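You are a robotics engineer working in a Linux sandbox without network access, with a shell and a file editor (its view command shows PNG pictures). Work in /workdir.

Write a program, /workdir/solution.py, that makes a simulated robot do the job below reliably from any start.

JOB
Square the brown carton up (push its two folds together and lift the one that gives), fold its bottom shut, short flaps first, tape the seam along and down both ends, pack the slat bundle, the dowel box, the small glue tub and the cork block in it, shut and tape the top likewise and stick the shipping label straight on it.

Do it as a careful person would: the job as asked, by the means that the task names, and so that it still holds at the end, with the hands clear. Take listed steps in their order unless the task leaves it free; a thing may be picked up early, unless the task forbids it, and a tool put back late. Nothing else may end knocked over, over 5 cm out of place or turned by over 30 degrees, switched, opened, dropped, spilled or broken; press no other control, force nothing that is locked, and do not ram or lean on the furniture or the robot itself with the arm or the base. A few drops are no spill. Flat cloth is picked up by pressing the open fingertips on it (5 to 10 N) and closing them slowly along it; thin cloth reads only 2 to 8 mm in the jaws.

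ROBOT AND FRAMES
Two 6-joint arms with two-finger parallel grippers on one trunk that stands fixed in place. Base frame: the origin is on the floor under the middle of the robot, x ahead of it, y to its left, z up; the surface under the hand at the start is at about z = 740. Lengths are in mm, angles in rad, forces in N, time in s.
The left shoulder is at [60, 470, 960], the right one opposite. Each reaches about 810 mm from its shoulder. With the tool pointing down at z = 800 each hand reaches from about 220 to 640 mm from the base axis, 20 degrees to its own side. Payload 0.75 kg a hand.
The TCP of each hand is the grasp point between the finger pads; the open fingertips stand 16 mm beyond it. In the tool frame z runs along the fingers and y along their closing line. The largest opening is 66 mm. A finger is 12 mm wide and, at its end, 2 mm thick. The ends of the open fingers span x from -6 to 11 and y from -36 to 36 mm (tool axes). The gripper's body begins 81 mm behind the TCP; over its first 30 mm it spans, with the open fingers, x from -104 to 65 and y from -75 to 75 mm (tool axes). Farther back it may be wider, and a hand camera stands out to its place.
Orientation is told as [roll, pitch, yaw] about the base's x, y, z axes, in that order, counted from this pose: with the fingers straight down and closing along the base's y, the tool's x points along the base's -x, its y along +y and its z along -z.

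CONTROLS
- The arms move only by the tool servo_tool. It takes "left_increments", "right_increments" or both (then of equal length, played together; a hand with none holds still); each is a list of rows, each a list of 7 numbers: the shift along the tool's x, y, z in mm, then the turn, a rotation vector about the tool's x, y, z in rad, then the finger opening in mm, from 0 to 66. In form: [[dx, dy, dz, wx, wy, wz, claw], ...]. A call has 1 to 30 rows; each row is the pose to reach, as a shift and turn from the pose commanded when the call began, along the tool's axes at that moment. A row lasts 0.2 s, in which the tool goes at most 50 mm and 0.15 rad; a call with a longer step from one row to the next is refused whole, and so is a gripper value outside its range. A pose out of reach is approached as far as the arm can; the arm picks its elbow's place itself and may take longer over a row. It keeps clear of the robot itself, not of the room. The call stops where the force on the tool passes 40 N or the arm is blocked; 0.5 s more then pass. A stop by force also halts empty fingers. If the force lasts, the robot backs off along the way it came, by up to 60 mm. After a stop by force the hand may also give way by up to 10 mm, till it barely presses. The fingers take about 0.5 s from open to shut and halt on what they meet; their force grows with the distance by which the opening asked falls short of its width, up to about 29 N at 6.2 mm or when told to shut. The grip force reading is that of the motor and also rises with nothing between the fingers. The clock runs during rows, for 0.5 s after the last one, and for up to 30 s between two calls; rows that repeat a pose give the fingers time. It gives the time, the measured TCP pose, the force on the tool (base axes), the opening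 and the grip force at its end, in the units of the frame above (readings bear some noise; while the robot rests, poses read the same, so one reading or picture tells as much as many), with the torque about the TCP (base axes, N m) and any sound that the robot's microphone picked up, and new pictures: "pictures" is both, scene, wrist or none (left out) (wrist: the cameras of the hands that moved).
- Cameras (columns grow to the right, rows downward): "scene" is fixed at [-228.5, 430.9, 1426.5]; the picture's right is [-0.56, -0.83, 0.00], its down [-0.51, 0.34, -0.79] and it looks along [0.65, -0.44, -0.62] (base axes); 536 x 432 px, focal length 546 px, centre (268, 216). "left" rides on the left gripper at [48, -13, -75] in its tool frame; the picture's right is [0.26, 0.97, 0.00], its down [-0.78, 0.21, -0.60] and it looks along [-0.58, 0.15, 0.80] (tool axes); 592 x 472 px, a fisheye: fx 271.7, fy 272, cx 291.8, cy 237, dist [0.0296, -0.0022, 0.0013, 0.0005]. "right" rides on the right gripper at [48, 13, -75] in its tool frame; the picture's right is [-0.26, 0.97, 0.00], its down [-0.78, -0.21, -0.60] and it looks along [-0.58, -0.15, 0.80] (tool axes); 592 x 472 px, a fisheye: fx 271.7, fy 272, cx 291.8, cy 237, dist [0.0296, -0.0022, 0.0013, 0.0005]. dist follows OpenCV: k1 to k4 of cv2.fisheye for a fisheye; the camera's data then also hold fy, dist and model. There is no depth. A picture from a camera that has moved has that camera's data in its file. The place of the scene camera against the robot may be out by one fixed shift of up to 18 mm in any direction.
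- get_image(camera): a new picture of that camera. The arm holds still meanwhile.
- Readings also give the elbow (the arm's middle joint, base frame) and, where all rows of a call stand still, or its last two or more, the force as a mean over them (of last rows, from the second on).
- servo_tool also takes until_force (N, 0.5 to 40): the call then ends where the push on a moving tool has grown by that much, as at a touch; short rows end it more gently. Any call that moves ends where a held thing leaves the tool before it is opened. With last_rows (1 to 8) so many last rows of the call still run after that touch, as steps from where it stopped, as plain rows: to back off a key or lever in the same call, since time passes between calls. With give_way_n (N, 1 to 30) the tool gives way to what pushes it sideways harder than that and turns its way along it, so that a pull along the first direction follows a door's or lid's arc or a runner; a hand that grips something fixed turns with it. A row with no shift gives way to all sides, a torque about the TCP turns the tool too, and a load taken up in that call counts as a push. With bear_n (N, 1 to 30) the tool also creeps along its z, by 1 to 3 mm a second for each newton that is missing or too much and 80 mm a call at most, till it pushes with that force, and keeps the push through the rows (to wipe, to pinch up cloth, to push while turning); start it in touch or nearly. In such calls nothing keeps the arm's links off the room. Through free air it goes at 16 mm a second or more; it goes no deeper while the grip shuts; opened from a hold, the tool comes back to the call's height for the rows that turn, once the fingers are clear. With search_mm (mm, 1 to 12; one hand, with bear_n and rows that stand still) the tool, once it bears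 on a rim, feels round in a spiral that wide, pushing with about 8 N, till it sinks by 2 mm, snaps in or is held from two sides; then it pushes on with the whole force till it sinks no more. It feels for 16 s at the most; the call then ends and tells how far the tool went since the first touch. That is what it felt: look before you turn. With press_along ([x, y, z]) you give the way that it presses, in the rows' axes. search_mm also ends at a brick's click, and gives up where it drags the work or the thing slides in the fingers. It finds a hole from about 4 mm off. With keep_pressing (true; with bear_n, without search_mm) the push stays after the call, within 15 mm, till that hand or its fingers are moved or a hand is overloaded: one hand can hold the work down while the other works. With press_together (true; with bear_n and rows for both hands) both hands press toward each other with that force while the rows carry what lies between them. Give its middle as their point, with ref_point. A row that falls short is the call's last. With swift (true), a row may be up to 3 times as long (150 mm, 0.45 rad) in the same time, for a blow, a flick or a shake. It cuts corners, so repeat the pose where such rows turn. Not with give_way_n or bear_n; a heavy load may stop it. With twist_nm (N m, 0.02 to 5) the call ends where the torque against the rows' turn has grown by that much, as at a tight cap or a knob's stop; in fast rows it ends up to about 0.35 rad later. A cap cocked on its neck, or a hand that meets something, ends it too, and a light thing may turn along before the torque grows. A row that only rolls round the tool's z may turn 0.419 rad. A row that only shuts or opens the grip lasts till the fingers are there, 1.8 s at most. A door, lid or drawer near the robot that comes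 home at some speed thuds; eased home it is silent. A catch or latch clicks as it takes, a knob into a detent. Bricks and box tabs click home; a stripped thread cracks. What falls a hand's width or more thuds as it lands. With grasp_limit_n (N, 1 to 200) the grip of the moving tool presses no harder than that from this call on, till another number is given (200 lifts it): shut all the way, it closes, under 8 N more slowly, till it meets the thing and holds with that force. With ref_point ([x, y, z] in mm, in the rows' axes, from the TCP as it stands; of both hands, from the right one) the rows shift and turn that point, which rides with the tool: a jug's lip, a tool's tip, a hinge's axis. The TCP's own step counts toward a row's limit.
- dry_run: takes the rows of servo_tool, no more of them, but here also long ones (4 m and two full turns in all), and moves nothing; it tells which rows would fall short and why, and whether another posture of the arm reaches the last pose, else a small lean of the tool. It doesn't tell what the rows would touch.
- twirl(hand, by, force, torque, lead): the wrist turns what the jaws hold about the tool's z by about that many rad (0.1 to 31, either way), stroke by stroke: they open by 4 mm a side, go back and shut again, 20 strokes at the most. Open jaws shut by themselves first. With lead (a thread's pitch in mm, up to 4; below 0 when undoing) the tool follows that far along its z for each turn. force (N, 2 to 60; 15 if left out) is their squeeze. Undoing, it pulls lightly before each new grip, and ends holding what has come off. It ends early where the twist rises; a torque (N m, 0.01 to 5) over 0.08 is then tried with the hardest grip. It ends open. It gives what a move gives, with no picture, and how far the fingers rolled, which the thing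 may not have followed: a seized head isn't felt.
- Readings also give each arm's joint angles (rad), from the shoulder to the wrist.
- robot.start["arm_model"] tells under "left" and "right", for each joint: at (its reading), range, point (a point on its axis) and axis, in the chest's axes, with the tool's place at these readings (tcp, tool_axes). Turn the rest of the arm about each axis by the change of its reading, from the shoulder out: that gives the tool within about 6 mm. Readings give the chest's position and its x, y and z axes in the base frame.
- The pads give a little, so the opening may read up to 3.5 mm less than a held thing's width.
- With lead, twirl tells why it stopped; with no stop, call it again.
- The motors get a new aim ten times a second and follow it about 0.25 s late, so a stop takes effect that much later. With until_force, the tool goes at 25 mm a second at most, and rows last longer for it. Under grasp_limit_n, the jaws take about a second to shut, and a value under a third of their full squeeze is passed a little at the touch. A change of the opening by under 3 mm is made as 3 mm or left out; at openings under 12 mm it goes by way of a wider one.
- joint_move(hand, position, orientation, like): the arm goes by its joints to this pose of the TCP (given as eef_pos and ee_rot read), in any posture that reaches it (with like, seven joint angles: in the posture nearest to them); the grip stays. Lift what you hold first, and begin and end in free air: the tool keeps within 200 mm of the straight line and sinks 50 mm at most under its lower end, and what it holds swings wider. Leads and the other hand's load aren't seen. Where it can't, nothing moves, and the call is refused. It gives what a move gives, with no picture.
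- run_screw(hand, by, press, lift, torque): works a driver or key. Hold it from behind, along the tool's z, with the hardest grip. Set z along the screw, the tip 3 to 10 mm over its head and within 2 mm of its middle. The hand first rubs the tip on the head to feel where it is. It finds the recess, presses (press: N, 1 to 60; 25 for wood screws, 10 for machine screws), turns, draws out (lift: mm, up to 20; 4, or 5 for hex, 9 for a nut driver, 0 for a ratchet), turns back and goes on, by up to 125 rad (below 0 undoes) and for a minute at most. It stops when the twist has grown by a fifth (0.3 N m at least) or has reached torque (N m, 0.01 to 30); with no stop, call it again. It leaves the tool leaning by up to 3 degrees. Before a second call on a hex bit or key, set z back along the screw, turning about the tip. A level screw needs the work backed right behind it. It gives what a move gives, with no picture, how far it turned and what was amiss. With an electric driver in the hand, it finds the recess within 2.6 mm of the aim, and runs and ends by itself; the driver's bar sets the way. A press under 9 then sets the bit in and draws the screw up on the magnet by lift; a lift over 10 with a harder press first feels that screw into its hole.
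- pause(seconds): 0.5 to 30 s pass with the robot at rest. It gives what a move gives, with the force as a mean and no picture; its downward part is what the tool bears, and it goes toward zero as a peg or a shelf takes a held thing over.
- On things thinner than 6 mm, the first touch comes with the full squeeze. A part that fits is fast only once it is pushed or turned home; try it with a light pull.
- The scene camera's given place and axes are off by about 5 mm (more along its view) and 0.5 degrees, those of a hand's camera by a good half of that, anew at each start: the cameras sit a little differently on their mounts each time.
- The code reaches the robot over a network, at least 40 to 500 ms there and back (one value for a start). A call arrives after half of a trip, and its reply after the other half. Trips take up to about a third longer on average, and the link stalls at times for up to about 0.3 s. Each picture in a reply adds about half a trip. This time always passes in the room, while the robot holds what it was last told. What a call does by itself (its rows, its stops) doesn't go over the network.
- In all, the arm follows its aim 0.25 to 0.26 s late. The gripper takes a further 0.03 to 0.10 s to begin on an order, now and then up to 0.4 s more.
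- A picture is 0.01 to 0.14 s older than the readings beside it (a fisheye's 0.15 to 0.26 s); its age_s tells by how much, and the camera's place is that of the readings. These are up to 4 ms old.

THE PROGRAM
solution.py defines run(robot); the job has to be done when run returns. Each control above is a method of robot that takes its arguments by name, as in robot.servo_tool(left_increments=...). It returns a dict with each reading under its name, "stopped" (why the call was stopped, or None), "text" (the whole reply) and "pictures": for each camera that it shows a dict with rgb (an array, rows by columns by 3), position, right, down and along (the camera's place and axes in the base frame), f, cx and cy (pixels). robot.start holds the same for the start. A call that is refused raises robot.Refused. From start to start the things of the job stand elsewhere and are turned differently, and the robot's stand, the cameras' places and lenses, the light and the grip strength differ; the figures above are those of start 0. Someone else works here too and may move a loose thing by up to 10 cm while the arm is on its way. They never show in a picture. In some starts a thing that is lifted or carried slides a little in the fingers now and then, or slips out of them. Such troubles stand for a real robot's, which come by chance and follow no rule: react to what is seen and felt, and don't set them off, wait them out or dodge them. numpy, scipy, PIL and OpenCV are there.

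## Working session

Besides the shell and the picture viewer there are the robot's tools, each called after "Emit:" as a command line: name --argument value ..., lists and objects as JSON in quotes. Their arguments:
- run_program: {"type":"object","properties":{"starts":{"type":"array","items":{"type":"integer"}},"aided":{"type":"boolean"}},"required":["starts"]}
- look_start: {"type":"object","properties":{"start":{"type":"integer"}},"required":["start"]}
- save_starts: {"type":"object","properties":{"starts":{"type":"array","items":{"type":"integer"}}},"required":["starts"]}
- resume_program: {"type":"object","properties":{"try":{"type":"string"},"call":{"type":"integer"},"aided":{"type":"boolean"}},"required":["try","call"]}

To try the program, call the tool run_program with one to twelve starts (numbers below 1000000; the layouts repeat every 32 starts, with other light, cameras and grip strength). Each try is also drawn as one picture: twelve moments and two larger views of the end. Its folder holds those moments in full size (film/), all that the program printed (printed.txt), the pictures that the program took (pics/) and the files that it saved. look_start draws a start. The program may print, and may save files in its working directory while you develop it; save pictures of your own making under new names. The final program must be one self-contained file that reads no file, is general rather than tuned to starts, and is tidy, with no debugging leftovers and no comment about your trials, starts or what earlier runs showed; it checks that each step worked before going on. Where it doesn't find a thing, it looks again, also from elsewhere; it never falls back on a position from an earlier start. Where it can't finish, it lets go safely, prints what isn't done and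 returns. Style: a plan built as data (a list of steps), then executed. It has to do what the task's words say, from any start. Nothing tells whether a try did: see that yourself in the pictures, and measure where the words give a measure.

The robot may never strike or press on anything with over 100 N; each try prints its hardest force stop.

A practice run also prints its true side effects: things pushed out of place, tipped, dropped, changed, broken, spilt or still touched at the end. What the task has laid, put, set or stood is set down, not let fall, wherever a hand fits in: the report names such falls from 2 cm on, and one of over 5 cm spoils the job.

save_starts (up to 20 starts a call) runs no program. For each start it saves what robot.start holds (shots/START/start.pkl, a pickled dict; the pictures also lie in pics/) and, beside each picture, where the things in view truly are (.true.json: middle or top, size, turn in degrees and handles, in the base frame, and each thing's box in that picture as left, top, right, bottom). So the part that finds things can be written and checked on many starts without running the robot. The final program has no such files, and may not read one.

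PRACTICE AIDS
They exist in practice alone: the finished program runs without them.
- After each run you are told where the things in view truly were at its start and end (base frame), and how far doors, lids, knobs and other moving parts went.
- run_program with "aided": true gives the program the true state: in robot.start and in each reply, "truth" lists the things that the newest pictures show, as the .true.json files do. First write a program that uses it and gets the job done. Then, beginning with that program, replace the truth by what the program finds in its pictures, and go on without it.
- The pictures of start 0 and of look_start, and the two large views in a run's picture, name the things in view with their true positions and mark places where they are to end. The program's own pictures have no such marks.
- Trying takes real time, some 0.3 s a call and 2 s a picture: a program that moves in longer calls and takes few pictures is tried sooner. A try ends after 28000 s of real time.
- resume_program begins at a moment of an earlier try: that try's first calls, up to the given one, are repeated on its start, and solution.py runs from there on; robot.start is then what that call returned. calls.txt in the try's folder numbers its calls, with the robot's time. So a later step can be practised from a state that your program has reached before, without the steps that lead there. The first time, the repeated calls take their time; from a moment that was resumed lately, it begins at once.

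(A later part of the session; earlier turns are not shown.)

```bash
cd /workdir && cat src/c_view.py src/d_plan.py src/e_things.py
```

```text
# ---------------------------------------------------------------- cameras

def camera_pose(picture):
    R = np.c_[picture["right"], picture["down"], picture["along"]]
    return pose(picture["position"], from_rotvec(rotvec(R)))


class View:
    """A picture together with its camera's lens and pose."""

    def __init__(self, picture, T, arm=None, reading=None):
        self.rgb, self.T, self.arm = np.asarray(picture["rgb"], np.uint8), T, arm
        self.focal = vec(picture["f"], picture.get("fy", picture["f"]))
        self.centre = vec(picture["cx"], picture["cy"]) - 0.5
        self.fisheye = np.r_[picture["dist"][::-1], 1] if picture.get("model") == "fisheye" else None
        self.reading, self.joints = reading, arm and arm.joints

    @property
    def eye(self):
        return self.T[:3, 3]

    def project(self, P):
        q = (np.asarray(P, float) - self.eye) @ self.T[:3, :3]
        if self.fisheye is None:
            scale = 1 / np.maximum(q[..., 2], 1e-3)
        else:
            r = norm(q[..., :2]) + 1e-9
            angle = np.arctan2(r, q[..., 2])
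            scale = angle * np.polyval(self.fisheye, angle ** 2) / r
        return self.centre + self.focal * q[..., :2] * scale[..., None]

    def frames(self, P):
        uv = self.project(P)
        return (uv > 0).all(-1) & (uv < self.rgb.shape[1::-1]).all(-1)

    def own_rays(self, uv):
        xy = (np.asarray(uv, float) - self.centre) / self.focal
        r = norm(xy)[..., None] + 1e-9
        angle = np.arctan(r)
        if self.fisheye is not None:
            for _ in range(8):
                angle = r / np.polyval(self.fisheye, angle ** 2)
        return np.concatenate([xy / r * np.sin(angle), np.cos(angle)], -1)

    def rays(self, uv):
        return self.own_rays(uv) @ self.T[:3, :3].T

    def on_plane(self, uv, z):
        v = self.rays(uv)
        return self.eye + v * ((z - self.eye[2]) / v[..., 2])[..., None]

    def features(self):
        """Rays (camera axes) and descriptors of corners away from the dark robot."""
        dark = (cv2.GaussianBlur(self.rgb, (0, 0), 1).max(2) < 70).astype(np.uint8)
        dark = cv2.dilate(cv2.morphologyEx(dark, cv2.MORPH_OPEN, np.ones((7, 7))), np.ones((13, 13)))
        sift = cv2.SIFT_create(nfeatures=900, contrastThreshold=0.015)
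        spots, codes = sift.detectAndCompute(cv2.cvtColor(self.rgb, cv2.COLOR_RGB2GRAY), 1 - dark)
        fine = [i for i, spot in enumerate(spots) if spot.size < 9]
        if len(fine) < 2:
            return np.eye(3), np.zeros((3, 128))
        uv = np.array([spots[i].pt for i in fine]) - 0.25
        return self.own_rays(uv), np.sqrt(codes[fine] / codes[fine].sum(1, keepdims=True))


def match_views(views):
    """Pairs of rays that see the same corner, with the numbers of their views."""
    features = [view.features() for view in views]
    pairs = []
    for i, (rays_i, codes_i) in enumerate(features):
        for j, (rays_j, codes_j) in enumerate(features[:i]):
            likeness = codes_i @ codes_j.T
            best = likeness.argmax(1)
            second, first = np.partition(likeness, -2, axis=1)[:, -2:].T
            mutual = likeness.argmax(0)[best] == np.arange(len(best))
            good = mutual & (1 - first < 0.5 * (1 - second)) & (first > 0.93)
            pairs += [(i, j, *a, *b) for a, b in zip(rays_i[good], rays_j[best[good]])]
    pairs = np.reshape(pairs, (-1, 8))
    return pairs[:, 0].astype(int), pairs[:, 1].astype(int), pairs[:, 2:5], pairs[:, 5:]


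def calibrate(robot, views):
    """Finds joint offsets and camera mounts that make the views agree; gives the count of matches."""
    first, second, rays_a, rays_b = match_views(views)
    spread = np.r_[np.tile([1, 1, 1, 3, 2, 3, 2, 2, 4, 0.25, 0.25, 0.25], 2), 12, 12, 12, 0.5, 0.5, 0.5]

    def place(view, x):
        if view.arm is None:
            return robot.scene_pose @ nudge(x[24:])
        y = x[:12] if view.arm is robot.left else x[12:24]
        return view.arm.corrected(view.reading, view.joints, np.radians(y[:6])) @ nudge(y[6:])

    def misses(x):
        T = np.array([place(view, x) for view in views])
        a = np.einsum("nij,nj->ni", T[first, :3, :3], rays_a)
        b = np.einsum("nij,nj->ni", T[second, :3, :3], rays_b)
        base = T[first, :3, 3] - T[second, :3, 3]
        na, nb = np.cross(base, a), np.cross(base, b)
        return 272 * (na * b).sum(1) / np.sqrt((na ** 2 + nb ** 2).sum(1) + 1)

    x = np.zeros(len(spread))
    for scale in (20, 10, 5, 3, 2, 1.2, 0.8, 0.6, 0.5, 0.5, 0.5, 0.5):
        miss = misses(x)
        J = np.array([misses(x + 0.01 * e) - miss for e in np.eye(len(x))]).T / 0.01
        JW = J.T / (scale ** 2 + miss ** 2) / 4
        x -= np.linalg.solve(JW @ J + np.diag(spread ** -2.0), JW @ miss + x / spread ** 2)
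    agreed = abs(misses(x)) < 0.8
    for view, T in [(view, place(view, x)) for view in views]:
        view.T = T
    robot.scene_pose = robot.scene_pose @ nudge(x[24:])
    for arm, y in zip(robot.arms, (x[:12], x[12:24])):
        arm.q = arm.q - arm.offset + np.radians(y[:6])
        arm.offset, arm.mount_error, arm.aim, arm.sent = np.radians(y[:6]), nudge(y[6:]), arm.fk(arm.q), arm.q
    seen = np.bincount(np.r_[first[agreed], second[agreed]], minlength=len(views))
    return min(sum(n for n, view in zip(seen, views) if view.arm is arm) for arm in robot.arms)



# ---------------------------------------------------------------- planning

HOME = vec(0.15, -0.26, 2.0, 0, 1.2, 0.14)
TABLE = 740.0
PLATFORM = (shift(0, 0, 735), vec(370, 1400, 200))
TABLE_TOP = (shift(700, 0, TABLE - 50), vec(1050, 2400, 100))


class Solids:
    """A set of boxes, each given as the pose of its middle and its size."""

    def __init__(self, boxes):
        self.T = np.reshape([inv(T) for T, _ in boxes], (-1, 4, 4))
        self.half = np.reshape([size for _, size in boxes], (-1, 1, 3)) / 2

    def local(self, points):
        return points @ self.T[:, :3, :3].transpose(0, 2, 1) + self.T[:, None, :3, 3]

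    def distance(self, balls):
        """The least distance from the balls to the boxes."""
        out = abs(self.local(balls[:, :3])) - self.half
        return (norm(np.maximum(out, 0)) + np.minimum(out.max(2), 0) - balls[:, 3]).min(initial=np.inf)

    def hide(self, points, eye):
        """Which points lie behind a box, as seen from the eye."""
        start = self.local(points)
        way = self.local(eye[None]) - start + 1e-9
        enter, leave = ((side * np.sign(way) * (self.half - 0.1) - start) / way for side in (-1, 1))
        return (np.maximum(enter.max(2), 0) < np.minimum(leave.min(2), 1)).any(0)


class Scene(Solids):
    """All that an arm keeps clear of. At work its fingers may touch the table and the carton, but no other thing."""

    def __init__(self, work, others):
        super().__init__([PLATFORM, TABLE_TOP, *work, *others])
        self.others = Solids(others)

    def clearance(self, balls):
        return min(self.others.distance(balls[:len(FINGER_BALLS)]), self.distance(balls[len(FINGER_BALLS):]))


def placed(T, balls):
    return np.c_[apply(T, balls[:, :3]), balls[:, 3]]


def ball_distance(a, b):
    return (norm(a[:, None, :3] - b[:, :3]) - a[:, None, 3] - b[:, 3]).min()


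HAND_BALLS = np.array([(x, y, z, 12) for x, z in ((-15, -93), (15, -93), (-20, -112), (20, -112))
                       for y in (-64, -42, -20, 0, 20, 42, 64)]
                      + [(x, y, z, 21) for x, z in ((-77, -112), (-92, -117)) for y in (-7, 7)]
                      + [(-48, 0, -126, 20), (52, 9, -78, 15), (52, -9, -78, 15), (40, 0, -96, 18)]
                      + [(0, 0, z, 34) for z in (-125, -160, -200)], float)
FINGER_BALLS = np.array([(x * (5 + 0.13 * d), y * (1 + 0.185 * d), TIP - d, 1 + 0.185 * min(d, 70))
                         for d in (3, 9, 17, 27, 40, 56, 78) for x in (-1, 1) for y in (-1, 1)])


def hand_balls(T, opening):
    """Balls that fill the hand, those of the fingers first."""
    return placed(T, np.r_[FINGER_BALLS + np.outer(np.sign(FINGER_BALLS[:, 1]), (0, opening / 2, 0, 0)), HAND_BALLS])


def arm_balls(arm, q, opening):
    T, points, _ = arm.chain(q)
    links = np.r_[np.linspace(points[4], points[2], 8)[1:], np.linspace(points[2], points[1], 6)[1:4]]
    return np.r_[hand_balls(T, opening), np.c_[links, [34] * 5 + [42] * 5]]


def loaded_balls(arm, q, opening):
    return np.r_[arm_balls(arm, q, opening), placed(arm.fk(q), arm.cargo)]


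def ease(arm, q):
    """How far a posture is from joint limits and singularities, on the scale of a clearance in mm."""
    return min(120 * arm.slack(q) - 4, 60 * abs(q[4]) - 8, 50 * q[2] - 8)


def continued(arm, q, T, depth=3):
    """The posture that a straight move from q to the pose ends in, if there is one."""
    ends = [end for end in arm.postures(T) if end[4] * q[4] > 0 and ease(arm, end) > 0]
    if not ends or abs(ends[0] - q).max() < 0.7:
        return ends[0] if ends else None
    halfway = continued(arm, q, blend(arm.fk(q), T, 0.5), depth - 1) if depth else None
    return None if halfway is None else continued(arm, halfway, T, depth - 1)


def rate(arm, path, scenes):
    """The best margin with which the arm can follow these waypoints, and its postures on the way."""
    best = (-np.inf, None)
    for q in arm.postures(path[0][0]):
        qs = [q]
        while len(qs) < len(path) and qs[-1] is not None:
            qs.append(continued(arm, qs[-1], path[len(qs)][0]))
        if qs[-1] is not None:
            margins = [(ease(arm, q), scene.clearance(arm_balls(arm, q, waypoint[1])))
                       for q, waypoint, scene in zip(qs, path, itertools.cycle(scenes))]
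            best = max(best, (np.min(margins) + 0.02 * np.min(margins, 0).sum(), qs), key=lambda b: b[0])
    return best


def choose(options, scenes, beside=None, enough=20.0):
    """Picks one of its paths for each arm; earlier paths win if their margin is enough.

    Gives the margin and {arm: (number of the path, postures)}. An arm that stays where it is may be named as beside.
    """
    ranked = []
    for arm, paths in options.items():
        rated = [rate(arm, path, scenes) for path in paths]
        rated = [(min(m, enough) - 2 * i / len(paths), i, qs) for i, (m, qs) in enumerate(rated) if qs]
        ranked.append([(m, i, qs, [loaded_balls(arm, q, w[1]) for q, w in zip(qs, paths[i])])
                       for m, i, qs in sorted(rated, key=lambda r: -r[0])[:12]])
    best = (-np.inf, None)
    for combination in sorted(itertools.product(*ranked), key=lambda c: sorted(-r[0] for r in c)[::-1]):
        margin, tracks = min(r[0] for r in combination), [r[3] for r in combination]
        if margin <= best[0]:
            break
        if beside:
            tracks.append([loaded_balls(beside, beside.q, beside.width)])
        if len(tracks) > 1:
            margin = min(margin, min(map(ball_distance, *padded(tracks))) - 8)
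        if margin > best[0]:
            best = (margin, {arm: r[1:3] for arm, r in zip(options, combination)})
    return best


def straight_wrist(postures):
    return postures[abs(postures[:, 4]) < 0.35]


def route(robot, arm, goal, scene, attempt):
    """Postures by way of which the arm and its cargo get to the goal without touching anything."""
    other = robot.other(arm)
    others = loaded_balls(other, other.q, other.width)

    def clearance(q):
        balls = loaded_balls(arm, q, arm.width)
        return min(scene.distance(balls), ball_distance(balls, others) - 8)

    ends = [(q, clearance(q) - 1) for q in (arm.q, goal)]
    flip_room = np.array([(0, 0, 0, (norm(arm.cargo[:, :3]) + arm.cargo[:, 3] + 30).max(initial=0) + 45 * attempt)])

    def free(a, b):
        steps = np.linspace(a, b, int(abs(b - a).max() / 0.04) + 2)
        if a[4] * b[4] < 0 and any(scene.distance(placed(arm.fk(q), flip_room)) < 0 for q in straight_wrist(steps)):
            return False
        return all(clearance(q) > min(20, *(c + 15 * abs(q - end).max() for end, c in ends))
                   for q in (*steps[3::6], *steps))

    def length(via):
        return abs(np.diff([arm.q, *via, goal], axis=0) * (2, 2, 2, 1, 1, 0.5)).max(1).sum()

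    def stopover(t, size):
        q = arm.q + (goal - arm.q) * t + size * dice.normal((0, -0.3, -0.1, 0, 0, 0), 0.3)
        q[4] = np.copysign(max(abs(q[4]), 0.35), goal[4] if goal[4] * arm.q[4] > 0 else q[4])
        return np.clip(q, arm.limits[:, 0] + 0.2, arm.limits[:, 1] - 0.2)

    if attempt == 0 and free(arm.q, goal):
        return [goal]
    dice = np.random.default_rng(attempt)
    detours = [[stopover(t, size) for t in ts]
               for size in dice.uniform(0.2, 1.8, 250) + 0.2 * attempt for ts in ([dice.uniform(size=6)], [0, 1])]
    for via in sorted(detours, key=length):
        if all(map(free, [arm.q, *via], [*via, goal])):
            return [*via, goal]
    raise Refusal("no free way")


def travel(robot, arm, goal, scene):
    """Takes the arm through free air to a posture; wrist flips are left to the joint control."""
    for attempt in range(4):
        try:
            for q in route(robot, arm, goal, scene, attempt):
                if q[4] * arm.q[4] < 0:
                    straight = straight_wrist(np.linspace(arm.q, q, 40))
                    robot.swing({arm: straight[:1]})
                    robot.jump(arm, straight[-1])
                robot.swing({arm: [q]})
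            return
        except Refusal:
            continue
    raise Failure(f"the {arm.name} arm finds no free way")


# ---------------------------------------------------------------- things

LENGTH, WIDTH, HEIGHT, FLAP, BOARD = 220.0, 150.0, 91.0, 75.0, 3.5
CORNERS = np.array(list(itertools.product((-0.5, 0.5), repeat=3)))
ROLLER = vec(141.5, -51, 0)
GUN_HOLD = pose((-44, -17, 3), axes(vec(1, 0, -1), y=-Y))
GUN_BALLS = np.array([(35 + 32 * cosd(a), 8 + 32 * sind(a), 0, 32) for a in range(0, 360, 60)]
                     + [(138, -48, 0, 26), (120, -25, 0, 28), (85, -25, 0, 36)])
LABEL_BALLS = np.array([(0, 20, -20, 50.0)])
SIZES = dict(slat=vec(140, 46, 30), dowel=vec(85, 52, 34), tub=vec(55, 55, 34), cork=vec(90, 50, 28))
SHAPES = dict(gun=[((35, 8, 0), (112, 76, 58)), ((35, 8, 0), (76, 112, 58)), ((112, -34, 0), (88, 62, 58)),
                   ((-86, -17, -7), (135, 22, 42)), ((-20, -9, -25), (36, 62, 8))],
              feeder=[((0, 14, -37), (120, 146, 76))],
              leaflet=[((97 + 19 * i, 0, 29 + 67 * i), (194 - 38 * i, 420, 67)) for i in range(4)])
WEIGHTS = dict(slat=0.1, dowel=0.08, tub=0.08, cork=0.04, gun=0.42, label=0.002)
GRIP_WIDTHS = dict(slat=45, dowel=51, tub=54, cork=49, gun=21)
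SQUEEZES = dict(slat=25, dowel=10, tub=10, cork=10, gun=200)


def boxes_of(name, T):
    """The boxes that a thing at this pose fills."""
    return [(T @ shift(*middle), vec(*size)) for middle, size in SHAPES.get(name) or [((0, 0, 0), SIZES[name])]]


def box_balls(size):
    """Balls that roughly fill a box."""
    radius = size.min() / 2
    rows = [np.linspace(radius - side / 2, side / 2 - radius, int(side / radius)) for side in size]
    return np.array([(*p, radius + 2) for p in itertools.product(*rows)])


class Carton:
    """The carton's middle (x along its length, z toward the end being worked on) and the angles of its creases."""

    def __init__(self, T, corner=2.0, flaps=np.zeros(8)):
        self.T, self.corner, self.flaps = T, corner, np.array(flaps, float)

    def changed(self, **state):
        return Carton(**{**vars(self), **state})

    def folded(self, far, back=0, front=0, nearer=None):
        """The same carton with its upper flaps at these angles; the short ones are the far and the nearer one."""
        return self.changed(flaps=np.r_[back, far, front, nearer or far, self.flaps[4:]])

    @property
    def shut(self):
        return self.flaps[[0, 2]].min() > 75

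    @property
    def trapped(self):
        """Whether a long flap leans over the short ones far enough to keep them down."""
        return self.flaps[[0, 2]].max() > 26

    def turned_over(self):
        """The same carton, told from its other end."""
        return Carton(self.T @ turn(X, 180), 180 - self.corner, self.flaps[[6, 5, 4, 7, 2, 1, 0, 3]])

    def turned_round(self):
        """The same carton, told with its x axis the other way."""
        return Carton(self.T @ turn(Z, 180), self.corner, self.flaps[[2, 3, 0, 1, 6, 7, 4, 5]])

    def walls(self):
        """For each wall the middle of its inner face, with y pointing outward, and its length."""
        along, across = LENGTH / 2 * X, WIDTH / 2 * vec(cosd(self.corner), sind(self.corner), 0)
        corners = [along + across, along - across, -along - across, -along + across]
        return [(self.T @ pose((a + b) / 2, axes(Z, x=b - a)), norm(b - a))
                for a, b in zip(np.roll(corners, 1, 0), corners)]

    def hinge(self, i):
        """The middle of an upper flap's crease, with the axes of its wall."""
        return self.walls()[i][0] @ shift(0, BOARD / 2, HEIGHT / 2 - BOARD * (i % 2))

    def hull(self):
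        """The upright box around the carton."""
        frame = planar(0, 0, heading(self.T[:3, 0]))
        corners = np.concatenate([apply(inv(frame) @ T, CORNERS * size) for T, size in self.boxes()])
        return frame @ shift((corners.min(0) + corners.max(0)) / 2), np.ptp(corners, axis=0)

    def boxes(self):
        """The four walls, the four upper flaps and the four lower flaps."""
        walls, flaps = [], ([], [])
        for i, (T, length) in enumerate(self.walls()):
            middle, height = T @ shift(0, BOARD / 2, 0), HEIGHT - 2 * BOARD * (i % 2)
            walls.append((middle, vec(length, BOARD, height)))
            for end, up in enumerate((1, -1)):
                hinge = middle @ pose(Z * up * height / 2, rot(X, up * self.flaps[4 * end + i]))
                flaps[end].append((hinge @ shift(0, 0, up * FLAP / 2), vec(length - 6, BOARD, FLAP)))
        return walls + flaps[0] + flaps[1]
```

```bash
cd /workdir && cat src/f_moves.py src/h_state.py src/j_main.py
```

```text
# ---------------------------------------------------------------- hand poses

PACK_LEAN = 25


def attitude(tilt=0.0, lean=0.0, roll=0.0):
    """A hand from above, tilted toward +y, and leaning toward its camera so that the pads' edges lead."""
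    return rot(X, -tilt) @ rot(Z, roll) @ DOWN @ rot(Y, -lean)


def finger_at(p, R, side, opening, edge=0.0):
    """The tool pose that puts the tip of the finger on that side at p."""
    return pose(p, R) @ shift(-edge, -np.sign(R[:, 1] @ side) * opening / 2, -TIP)


def on_flap(carton, i, angle, radius, along, R, opening, off=0.0):
    """The waypoint at which the outer fingertip holds a flap at this angle against its crease."""
    hinge, face = carton.hinge(i), rot(X, angle)
    edge = np.interp(face[:, 1] @ R[:, 0], (-0.1, 0.1), (9, -6))
    T = hinge @ finger_at(face @ (along, BOARD / 2 + off, radius), R, Y, opening, edge)
    force = 0.0 if off else (450, 300)[i % 2] / radius * np.clip((angle - carton.flaps[i]) / 25, 0, 1)
    return T, opening, -force * hinge[:3, :3] @ face[:, 1]


def raised(waypoint, height):
    return (shift(0, 0, height) @ waypoint[0], *waypoint[1:])


def backed(waypoint, distance):
    return waypoint[0] @ shift(0, 0, -distance), waypoint[1], 0 * Z


def watch_paths(arm, target, distance, side):
    """Tool poses from which the hand's camera sees the target from about this side, clear of the fingers."""
    paths = []
    for aside, slope, roll in itertools.product((0, 30, -30, 60, -60), (55, 42, 70), (0, 180, 90, -90)):
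        out = rot(Z, heading(side) + aside) @ rot(Y, -slope) @ X
        R = axes(-out, x=-Z) @ rot(Z, roll) @ rot(Y, 12)
        paths.append([(pose(target + distance * out, R) @ shift(-arm.mount[:3, 3]), 66.0)])
    return paths


def lying(ground, corner):
    """The carton on its front wall, whose middle is at the ground pose, with its bottom toward the robot."""
    middle = (0, -WIDTH / 2 * cosd(corner), BOARD + WIDTH / 2 * sind(corner))
    return Carton(ground @ pose(middle, axes(-X, y=Z)), corner)


def ground_of(carton):
    return planar(*carton.walls()[2][0][:2, 3], heading(carton.T[:3, 0]) + 90, TABLE)


def arc_force(angle):
    """The forces inward and downward that raise the right fold and keep the fingertip in its groove."""
    down, moment = np.interp(angle, (12, 32, 58, 95), (2, 6, 9, 10)), np.interp(angle, (12, 32, 95), (200, 400, 550))
    return ((down * cosd(angle) + moment / WIDTH) / sind(angle), down) if angle < 100 else (0, 5)


def on_low_fold(ground, angle, style, off=0.0, up=0.0):
    """The waypoint at which closed fingers on the table bar the way of the lying carton's left fold."""
    inward, down = arc_force(angle)
    T = ground @ tip_at((0, LENGTH / 2 + 2 + off, 1 + up), attitude(np.interp(angle, (45, 85), (32, 45)), *style))
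    return T, 0.0, (off == 0) * (-(inward + 0.3 * down) * ground[:3, 1] - np.interp(angle, (20, 45), (6, 2)) * Z)


def on_high_fold(ground, angle, style, off=0.0, up=0.0):
    """The waypoint at which the pad of the outer finger bears on the lying carton's right fold."""
    inward, down = arc_force(angle)
    fold = (0, -LENGTH / 2 - 2 - WIDTH * cosd(angle) - off, 4 + WIDTH * sind(angle) + up)
    T = ground @ finger_at(fold, attitude(-np.interp(angle, (0, 100), (15, 40)), *style), -Y, 66)
    return T, 66.0, (off == 0) * (inward * ground[:3, 1] - down * Z)


def squaring_paths(stages):
    """For the left and the right hand, ways to take the lying carton through these ground poses and corner angles."""
    lows, highs = [], []
    barred, end = [stage for stage in stages[1:] if stage[1] < 100], stages[-1][0]
    for style in itertools.product((0, 12, -12, 24, -24), (0, 180)):
        lows.append([on_low_fold(*stages[0], style, 8, up) for up in (45, 0)]
                    + [on_low_fold(*stage, style) for stage in barred]
                    + [on_low_fold(*barred[-1], style, *away) for away in ((45, 18), (100, 55), (170, 90))])
        highs.append([on_high_fold(*stages[0], style, 8, up) for up in (45, 0)]
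                     + [on_high_fold(*stage, style) for stage in (*stages[1:], (end, 120), (end, 104))]
                     + [on_high_fold(end, angle, style, 0.1, up) for angle, up in ((104, 0), (95, 2), (88, 20), (84, 70))])
    return lows, highs


def short_flap_paths(carton, i, angles):
    paths = []
    for spin, roll in itertools.product((0, 20, -20), (0, 180)):
        def at(angle, off=0.0):
            tilt, normal = np.interp(angle, (0, 45), (22, 28)), rot(X, angle)[:, 1]
            R = rot(normal, np.interp(angle, (0, 60), (spin, 0))) @ attitude(tilt, 7, roll)
            return on_flap(carton, i, angle, 58, 0, R, 28.0, off)

        paths.append([raised(at(angles[0], 9), 25), at(angles[0], 8), *map(at, angles)])
    return paths


def lever_paths(carton, i):
    """Astride a long flap, one fingertip folds the near short flap down; then the hand tips the long flap over it."""
    paths, side, rest = [], 1 - i, carton.flaps[3]
    for leans in ((30, 44), (38, 44)) if i == 0 else ((30, 30), (22, 22), (36, 38)):
        def at(angle, inward, tilt, opening, off=0.0):
            radial, normal = vec(sind(angle), 0, cosd(angle)), vec(-cosd(angle), 0, sind(angle))
            tip = vec(-LENGTH / 2 - 2, -inward, -BOARD) + 36 * radial + (2 + off) * normal
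            force = 0.0 if off else 8 * np.clip((angle - rest) / 25, 0, 1)
            R = attitude(-tilt, np.interp(tilt, (0, 44), leans), 90 * i)
            return carton.hinge(i) @ finger_at(tip * (side, 1, 1), R, -Y, opening, 9), opening, -force * Z

        paths.append([raised(at(rest, 22, 0, 44.0, 6), height) for height in (80, 40)]
                     + [at(rest, 12, 0, 26.0, 8), *(at(angle, 12, 0, 26.0) for angle in np.linspace(rest, 94, 4)),
                        at(94, 11, 10, 16.0), at(94, 9, 25, 12.0), at(94, 8, 44 + i, 12.0)])
    return paths


def front_flap_paths(carton, angles):
    """Ways to fold the front flap right opposite the other hand, so that the carton does not turn."""
    return [[raised(on_flap(carton, 2, angles[0], 54, 66, R, 0.0, 14), height) for height in (20, 0)]
            + [on_flap(carton, 2, angle, 54 - aside, 66 - aside, R, 0.0)
               for angle, aside in zip(angles, np.interp(angles, (50, 90), (0, 18)))]
            for R in (attitude(10, 48, -60), attitude(25, 45, -60), attitude(10, 55, -80), attitude(10, 42, -45))]


def back_flap_paths(carton, angles):
    """Ways to fold the back flap that end with a fingertip on either side of the seam."""
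    paths = []
    for first, last in itertools.product((0, 20, -20, 35, -35), (0, -20)):
        def at(angle, off=0.0):
            spin, tilt = np.interp(angle, (20, 80), (first, last)), np.interp(angle, (0, 45, 90), (22, 30, 22))
            return on_flap(carton, 0, angle, 60, -70, rot(rot(X, angle)[:, 1], spin) @ attitude(tilt), 30.0, off=off)

        hold = carton.T @ tip_at((-74, 0, HEIGHT / 2 + 5), attitude(0, 30))
        paths.append([raised(at(angles[0], 12), 30), at(angles[0], 10), *map(at, angles),
                      (hold, 32.0, -9 * Z), (hold, 32.0, -18 * Z)])
    return paths


def pin_paths(carton):
    """Ways for closed fingers to pin the shut carton to the table, beside the tape's track."""
    return [[(carton.T @ finger_at((-15, 60, HEIGHT / 2 + height), rot(Z, side) @ attitude(0, 44), Y, 0, 9),
              0.0, -force * Z) for height, force in ((30, 0), (2, 0), (2, 16))] for side in (-90, -70, -110, -50)]


def gun_paths(T):
    holds = [T @ turn(Z, yaw, GUN_HOLD[:3, 3]) @ GUN_HOLD for yaw in (0, 4, -4, 8, -8, 12, -12)]
    return [[(shift(0, 0, height) @ hold, 44.0) for height in (110, 30, 0)] for hold in holds]


def roller_at(carton, grip, x, z, tilt, push_x=0.0, push_z=0.0):
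    """The waypoint that puts the gun's roller at this place in the plane of the seam."""
    gun = pose((x, 0, z), axes(-Y, x=vec(sind(tilt), 0, -cosd(tilt)))) @ shift(-ROLLER)
    return carton.T @ gun @ inv(grip), 0.0, carton.T[:3, :3] @ (push_x, 0, push_z)


def pinch_paths(cartons, bend):
    """Ways to carry the carton through these poses by one of its long flaps, which at first is bent outward."""
    paths = []
    for spin, i, side in itertools.product((0, 20, -20, 35, -35, 45, -45), (0, 2), (1, -1)):
        hold = pose((0.6 * spin, 0, FLAP - 20), rot(Y, spin) @ axes(-Z, y=side * Y))
        flaps = [carton.hinge(i) @ turn(X, carton.flaps[i]) for carton in cartons]
        poses = [T @ hold for T in (flaps[0] @ turn(X, -bend, hold[:3, 3]), *flaps[1:])]
        paths.append([(poses[0] @ shift(0, 0, -58), 32.0), *((T, 0.0) for T in poses),
                      (poses[-1] @ shift(0, 0, -70), 32.0)])
    return paths


def squeeze_path(cartons, side, opening, slant, roll=None):
    """Fingertips on a long wall while the carton turns over. They grip only when square to it: then they roll along."""
    path = []
    for n, carton in enumerate(cartons):
        stage, out = min(n, len(cartons) - 1 - n), side * carton.T[:3, 1]
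        way = slant[0] * Z + slant[1] * np.cross(out, Z)
        if roll is None:
            R = axes(-out - way, x=Z)
        else:
            R = axes(-out - way * (stage < 2), x=carton.T[:3, 2]) @ rot(Z, roll)
        tip = apply(carton.T, -30 * Z) + out * (WIDTH / 2 + BOARD + 1) + (16 * out + 25 * Z) * (stage == 0)
        path.append((tip_at(tip - R[:, 0] * 9 * (roll is None), R), opening, -13.0 * (stage > 0) * out))
    return path


def shove_paths(cartons):
    """Ways for both fingertips to push the shut carton through these poses by its front wall."""
    return [[(carton.T @ tip_at((0, -WIDTH / 2 - off, up), rot(Y, spin) @ attitude(-tilt, 0, roll)), 66.0)
             for carton, off, up in zip(cartons, (30, 30, 11, 11), (80, 0, 0, 0))]
            for spin, tilt, roll in itertools.product((0, 25, -25), (20, 32), (90, -90))]


def top_hold(name, lean, offset=0.0):
    """The tool pose, in an item's axes, that holds it by its sides."""
    return tip_at((offset, 0, SIZES[name][2] / 2 - 15), attitude(0, lean))


def grasp_paths(name, T, lean, askew, offset=0.0):
    """Ways down to an item; the hand may come so many degrees askew, since the item then turns into the grip."""
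    paths = []
    skews = itertools.product((0, 8, -8, 16, -16, 23, -23), (0, 10, -10))
    skews = sorted((skew for skew in skews if norm(skew) <= askew), key=norm)
    for (tilt, yaw), side in itertools.product(skews, range(0, 360, 30 if name == "tub" else 180)):
        hold = T @ turn(Z, side) @ pose((offset, 0, 0), rot(Z, yaw) @ rot(X, tilt)) @ top_hold(name, lean)
        paths.append([(shift(0, 0, height) @ hold, 66.0) for height in (75, 28, 0)])
    return paths


def stow_path(carton, name, column, row, below, offset):
    """The way into the carton: a long item enters end first, and the hand's rail tilts clear of the short flap."""
    path = []
    for height in (175 - below, 130, 100, 80, 55, 25, 0):
        pitch = np.interp(height, (50, 100), (0, 30)) * (name == "slat")
        inward = 0.25 * pitch or np.interp(height + below, (70, 150), (0, row))
        rest = BOARD * 1.5 - HEIGHT / 2 + below + SIZES[name][2] / 2
        spot = carton.T @ shift(column, inward - row, rest + 5 + height) @ turn(Y, -column / 5.5) @ turn(Z, -90)
        path.append((spot @ top_hold(name, PACK_LEAN - pitch, offset), 0.0))
    return path


def label_holds():
    """Tool poses, in the label's axes, that pinch the end that overhangs the feeder's bar."""
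    return [tip_at((-26 * sind(side), -42 - 11.5 * sind(side) ** 2, 0), rot(Z, -side) @ rot(X, -slope) @ axes(Y, y=up * Z))
            @ shift(-2.5, 0, 0)
            for slope in (15, 25, 33) for side in (0, 30, -30, 55, -55, 80, -80, -95) for up in (1, -1)]


def label_paths(T, holds):
    """Ways in to the label's end from the side and then straight up with it."""
    return [[(shift(-40 * unit((T @ hold)[:3, 2] * (1, 1, 0))) @ T @ hold, 26.0), (T @ hold, 26.0),
             (shift(0, 0, 90) @ T @ hold, 0.0)] for hold in holds]


def press_paths(T, spots):
    """Ways to press both fingertips on each of these spots of the label."""
    return [[(T @ tip_at((x, y, height), R) @ shift(-6, 0, 0), 22.0, -force * Z)
             for x, y in spots for height, force in ((14, 0), (1, 0), (1, 14), (1, 14), (1, 0), (14, 0))]
            for R in (attitude(0, lean, roll) for lean in (8, 30, 45) for roll in (0, 180, -45, 135, -90, 90, 45, -135))]


# ---------------------------------------------------------------- what is known

RESTING = vec(12, 12, 2, 0.2, 0.2, 7)
ALOFT = vec(10, 10, 10, 4, 4, 6)
IN_HAND = vec(6, 1.5, 6, 2, 6, 2)
SEEN, SURE = 0.28, 0.36


def upright(T, height):
    return planar(*T[:2, 3], heading(T[:, 0]), height)


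class Job:
    """The robot, and where the carton and the other things were last seen."""

    def __init__(self, link):
        self.robot = Robot(link)
        self.carton, self.mishaps = None, []
        self.things, self.homes = {}, {}
        self.held, self.first_grips, self.ways_back = {}, {}, {}
        self.tints, self.ground = {}, None

    def find_all(self, views):
        """Finds the table's colour, height and extent, and the things on it; tells whether all were seen."""
        grid = ground_grid(*TABLE_AREA, 10).reshape(-1, 3)
        bare = (abs(grid - (480, 0, TABLE)) < (170, 600, 1)).all(1)
        for arm in (*self.robot.arms, None):
            own = [view for view in views if view.arm is arm]
            if arm is None:
                bare &= colour_map([view for view in views if view.arm], grid, "table") > 0.8
            self.tints[arm] = table_tint(own, grid[bare])
            for view in own:
                classify(view, self.tints[view.arm])
        found = {}
        for name in LOOKS:
            _, share, found[name] = best(fit_thing(views, name, T, RESTING + 6 * np.eye(6)[2])
                                         for T in search(views, LOOKS[name]))
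            print('  F', name, round(share, 2), end='')  #dev
            if share < SEEN:
                return False
        self.robot.level(np.median([TABLE + LOOKS[name][0] - T[2, 3] for name, T in found.items()]) * Z)
        found = {name: upright(T, TABLE + LOOKS[name][0]) for name, T in found.items()}
        for name in ("carton", "leaflet"):
            found[name] = found[name] @ turn(Z, 180 * (found[name][0, 0] < 0), LOOKS[name][1][0][1])
        self.carton, self.things = lying(found.pop("carton"), 2), found
        corners = np.concatenate([apply(T, CORNERS * size) for T, size in self.boxes()])
        self.ground = cv2.convexHull(np.float32(corners[:, :2]))
        report_all(self, views)  #dev
        return True

    def boxes(self, without=None):
        return [box for name, T in self.things.items() if name != without for box in boxes_of(name, T)]

    def scene(self, carton=None, without=None):
        work = boxes_of(without, self.things[without]) if without in self.things else []
        return Scene((carton or self.carton).boxes() + work, self.boxes(without))

    def glance(self, *arms):
        """Pictures from these hands and from the scene camera."""
        return [classify(self.robot.look(arm), self.tints[arm]) for arm in (None, *arms)]

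    def observe(self, *expected, spread=RESTING, corner=4, flaps=0):
        """Finds the carton near one of these states; corner and flaps tell by how many degrees they are in doubt."""
        views, screens = self.glance(*self.robot.arms), self.boxes()
        spread, expected = np.r_[spread, corner, np.ones(4) + flaps], expected or [self.carton]
        fits = [fit_carton(views, carton, spread, screens) for carton in expected]
        for carton in expected if best(fits)[1] < 0.5 else ():
            T, size = carton.hull()
            looks = T[2, 3] - TABLE, [(CARD, (0, 0, level * size[2]), size * (1, 1, 0)) for level in (-0.4, 0, 0.4)]
            fits += [fit_carton(views, carton.changed(T=moved @ inv(T) @ carton.T), spread, screens)
                     for moved in search(views, looks, T, np.arange(-35, 36, 7), screens)]
        _, share, carton = best(fits)
        report_carton(self, views, expected, best(fits))  #dev
        if share < SURE:
            raise Failure("the carton is not where it should be")
        self.carton = carton
        return carton

    def spot(self, name, views, anywhere=False):
        """Looks for a thing near its last place; tells whether the views show it."""
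        near, screens = self.things[name], [self.carton.hull(), *self.boxes(name)]
        turns = np.zeros(1) if name == "tub" else np.arange(-82.5, 91, 7.5)
        guesses = search(views, LOOKS[name], None if anywhere else near, turns, screens)
        guesses = [upright(near, TABLE + LOOKS[name][0]), *guesses]
        score, share, T = best(fit_thing(views, name, T, RESTING, screens) for T in guesses)
        report_thing(self, name, score, share, T)  #dev
        found = share > (SEEN if gap(T, guesses[0])[0] < 8 else SURE)
        if found:
            self.things[name] = T
        return found

    def hold(self, arm, name, grip):
        """Notes that the hand holds a thing at this pose in the tool's axes."""
        balls = box_balls(SIZES[name]) if name in SIZES else dict(gun=GUN_BALLS, label=LABEL_BALLS)[name]
        self.things.pop(name, None)
        self.held[arm], arm.load, arm.cargo = (name, grip), (WEIGHTS[name], grip[:3, 3]), placed(grip, balls)

    def see_grip(self, arm):
        """Sees how the held thing has slid and turned between the pads, and gives its pose in the tool's axes."""
        name, grip = self.held[arm]
        score, share, T = fit_thing(self.glance(arm), name, arm.now @ grip, IN_HAND, self.carton.boxes())
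        report_grip(self, arm, score, share, T)  #dev
        if share > SURE:
            slid = inv(arm.now @ grip) @ T
            self.hold(arm, name, grip @ pose(slid[:3, 3] * (X + Z), from_rotvec(rotvec(slid) * Y)))
        return self.held[arm][1]

    def let_go(self, arm, waypoint):
        name, grip = self.held.pop(arm)
        self.things[name], arm.load, arm.cargo = arm.aim @ grip, (0.0, 0 * Z), arm.cargo[:0]
        self.robot.go(arm, waypoint, hold=3)


# ---------------------------------------------------------------- plan

SHUTTING = [put_back, slide_to_work, fold_short_flaps, tuck_front_flap, fold_front_flap, fold_back_flap, take_gun,
            tape_seam, put_back, check_tape]
PLAN = [
    ("find the things", [survey]),
    ("make room for the carton", [put_back, make_room]),
    ("square the carton up", [square_up, stand_up]),
    ("shut and tape the bottom", SHUTTING),
    ("turn the carton over", [park, turn_over, park]),
    ("pack the slat bundle", [partial(pack, name="slat")]),
    ("pack the dowel box", [partial(pack, name="dowel")]),
    ("pack the glue tub", [partial(pack, name="tub")]),
    ("pack the cork block", [partial(pack, name="cork")]),
    ("shut and tape the top", SHUTTING),
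    ("stick the label on", [park, take_label, stick_label]),
    ("tidy up", [park, return_gun, park]),
]
TRIES = 4


def let_go_of_all(job):
    """Takes the hands off the work; what they still hold stays in them."""
    robot = job.robot
    for arm in robot.arms:
        if arm in job.held and arm.width < GRIP_WIDTHS.get(job.held[arm][0], 0) - 10:
            job.let_go(arm, 66.0)
    robot.move({arm: [0 * Z] for arm in robot.arms})
    for arm in robot.arms:
        if arm not in job.held:
            arm.load = (0.0, 0 * Z)
            robot.go(arm, max(arm.opening, 32.0), hold=2)
            withdraw(robot, arm, 50)
        withdraw(robot, arm, 80, Z)


def start_afresh(job):
    """After a mishap, takes the hands away and finds out how the carton and the other things are now."""
    let_go_of_all(job)
    if job.carton:
        park(job)
        for arm in job.robot.arms:
            watch(job, arm, job.carton.T[:3, 3], 380)
        job.observe(*job.mishaps, corner=8, flaps=40 * (job.carton.T[2, 2] > 0.9 and not job.mishaps))
        views = job.glance(*job.robot.arms)
        for name in set(job.things) - {"leaflet"}:
            job.spot(name, views)


def succeeds(job, title, steps):
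    try:
        for step in steps:
            step(job)
    except Failure as failure:
        print(f"Trying to {title}: {failure}.")
        return False
    return True


def run(robot):
    job = Job(robot)
    for n, (title, steps) in enumerate(PLAN):
        if not any(succeeds(job, title, [start_afresh] * (attempt > 0) + steps) for attempt in range(TRIES)):
            succeeds(job, "let go", [let_go_of_all, put_back])
            print("Not done:", "; ".join(title for title, _ in PLAN[n:]))
            return
```

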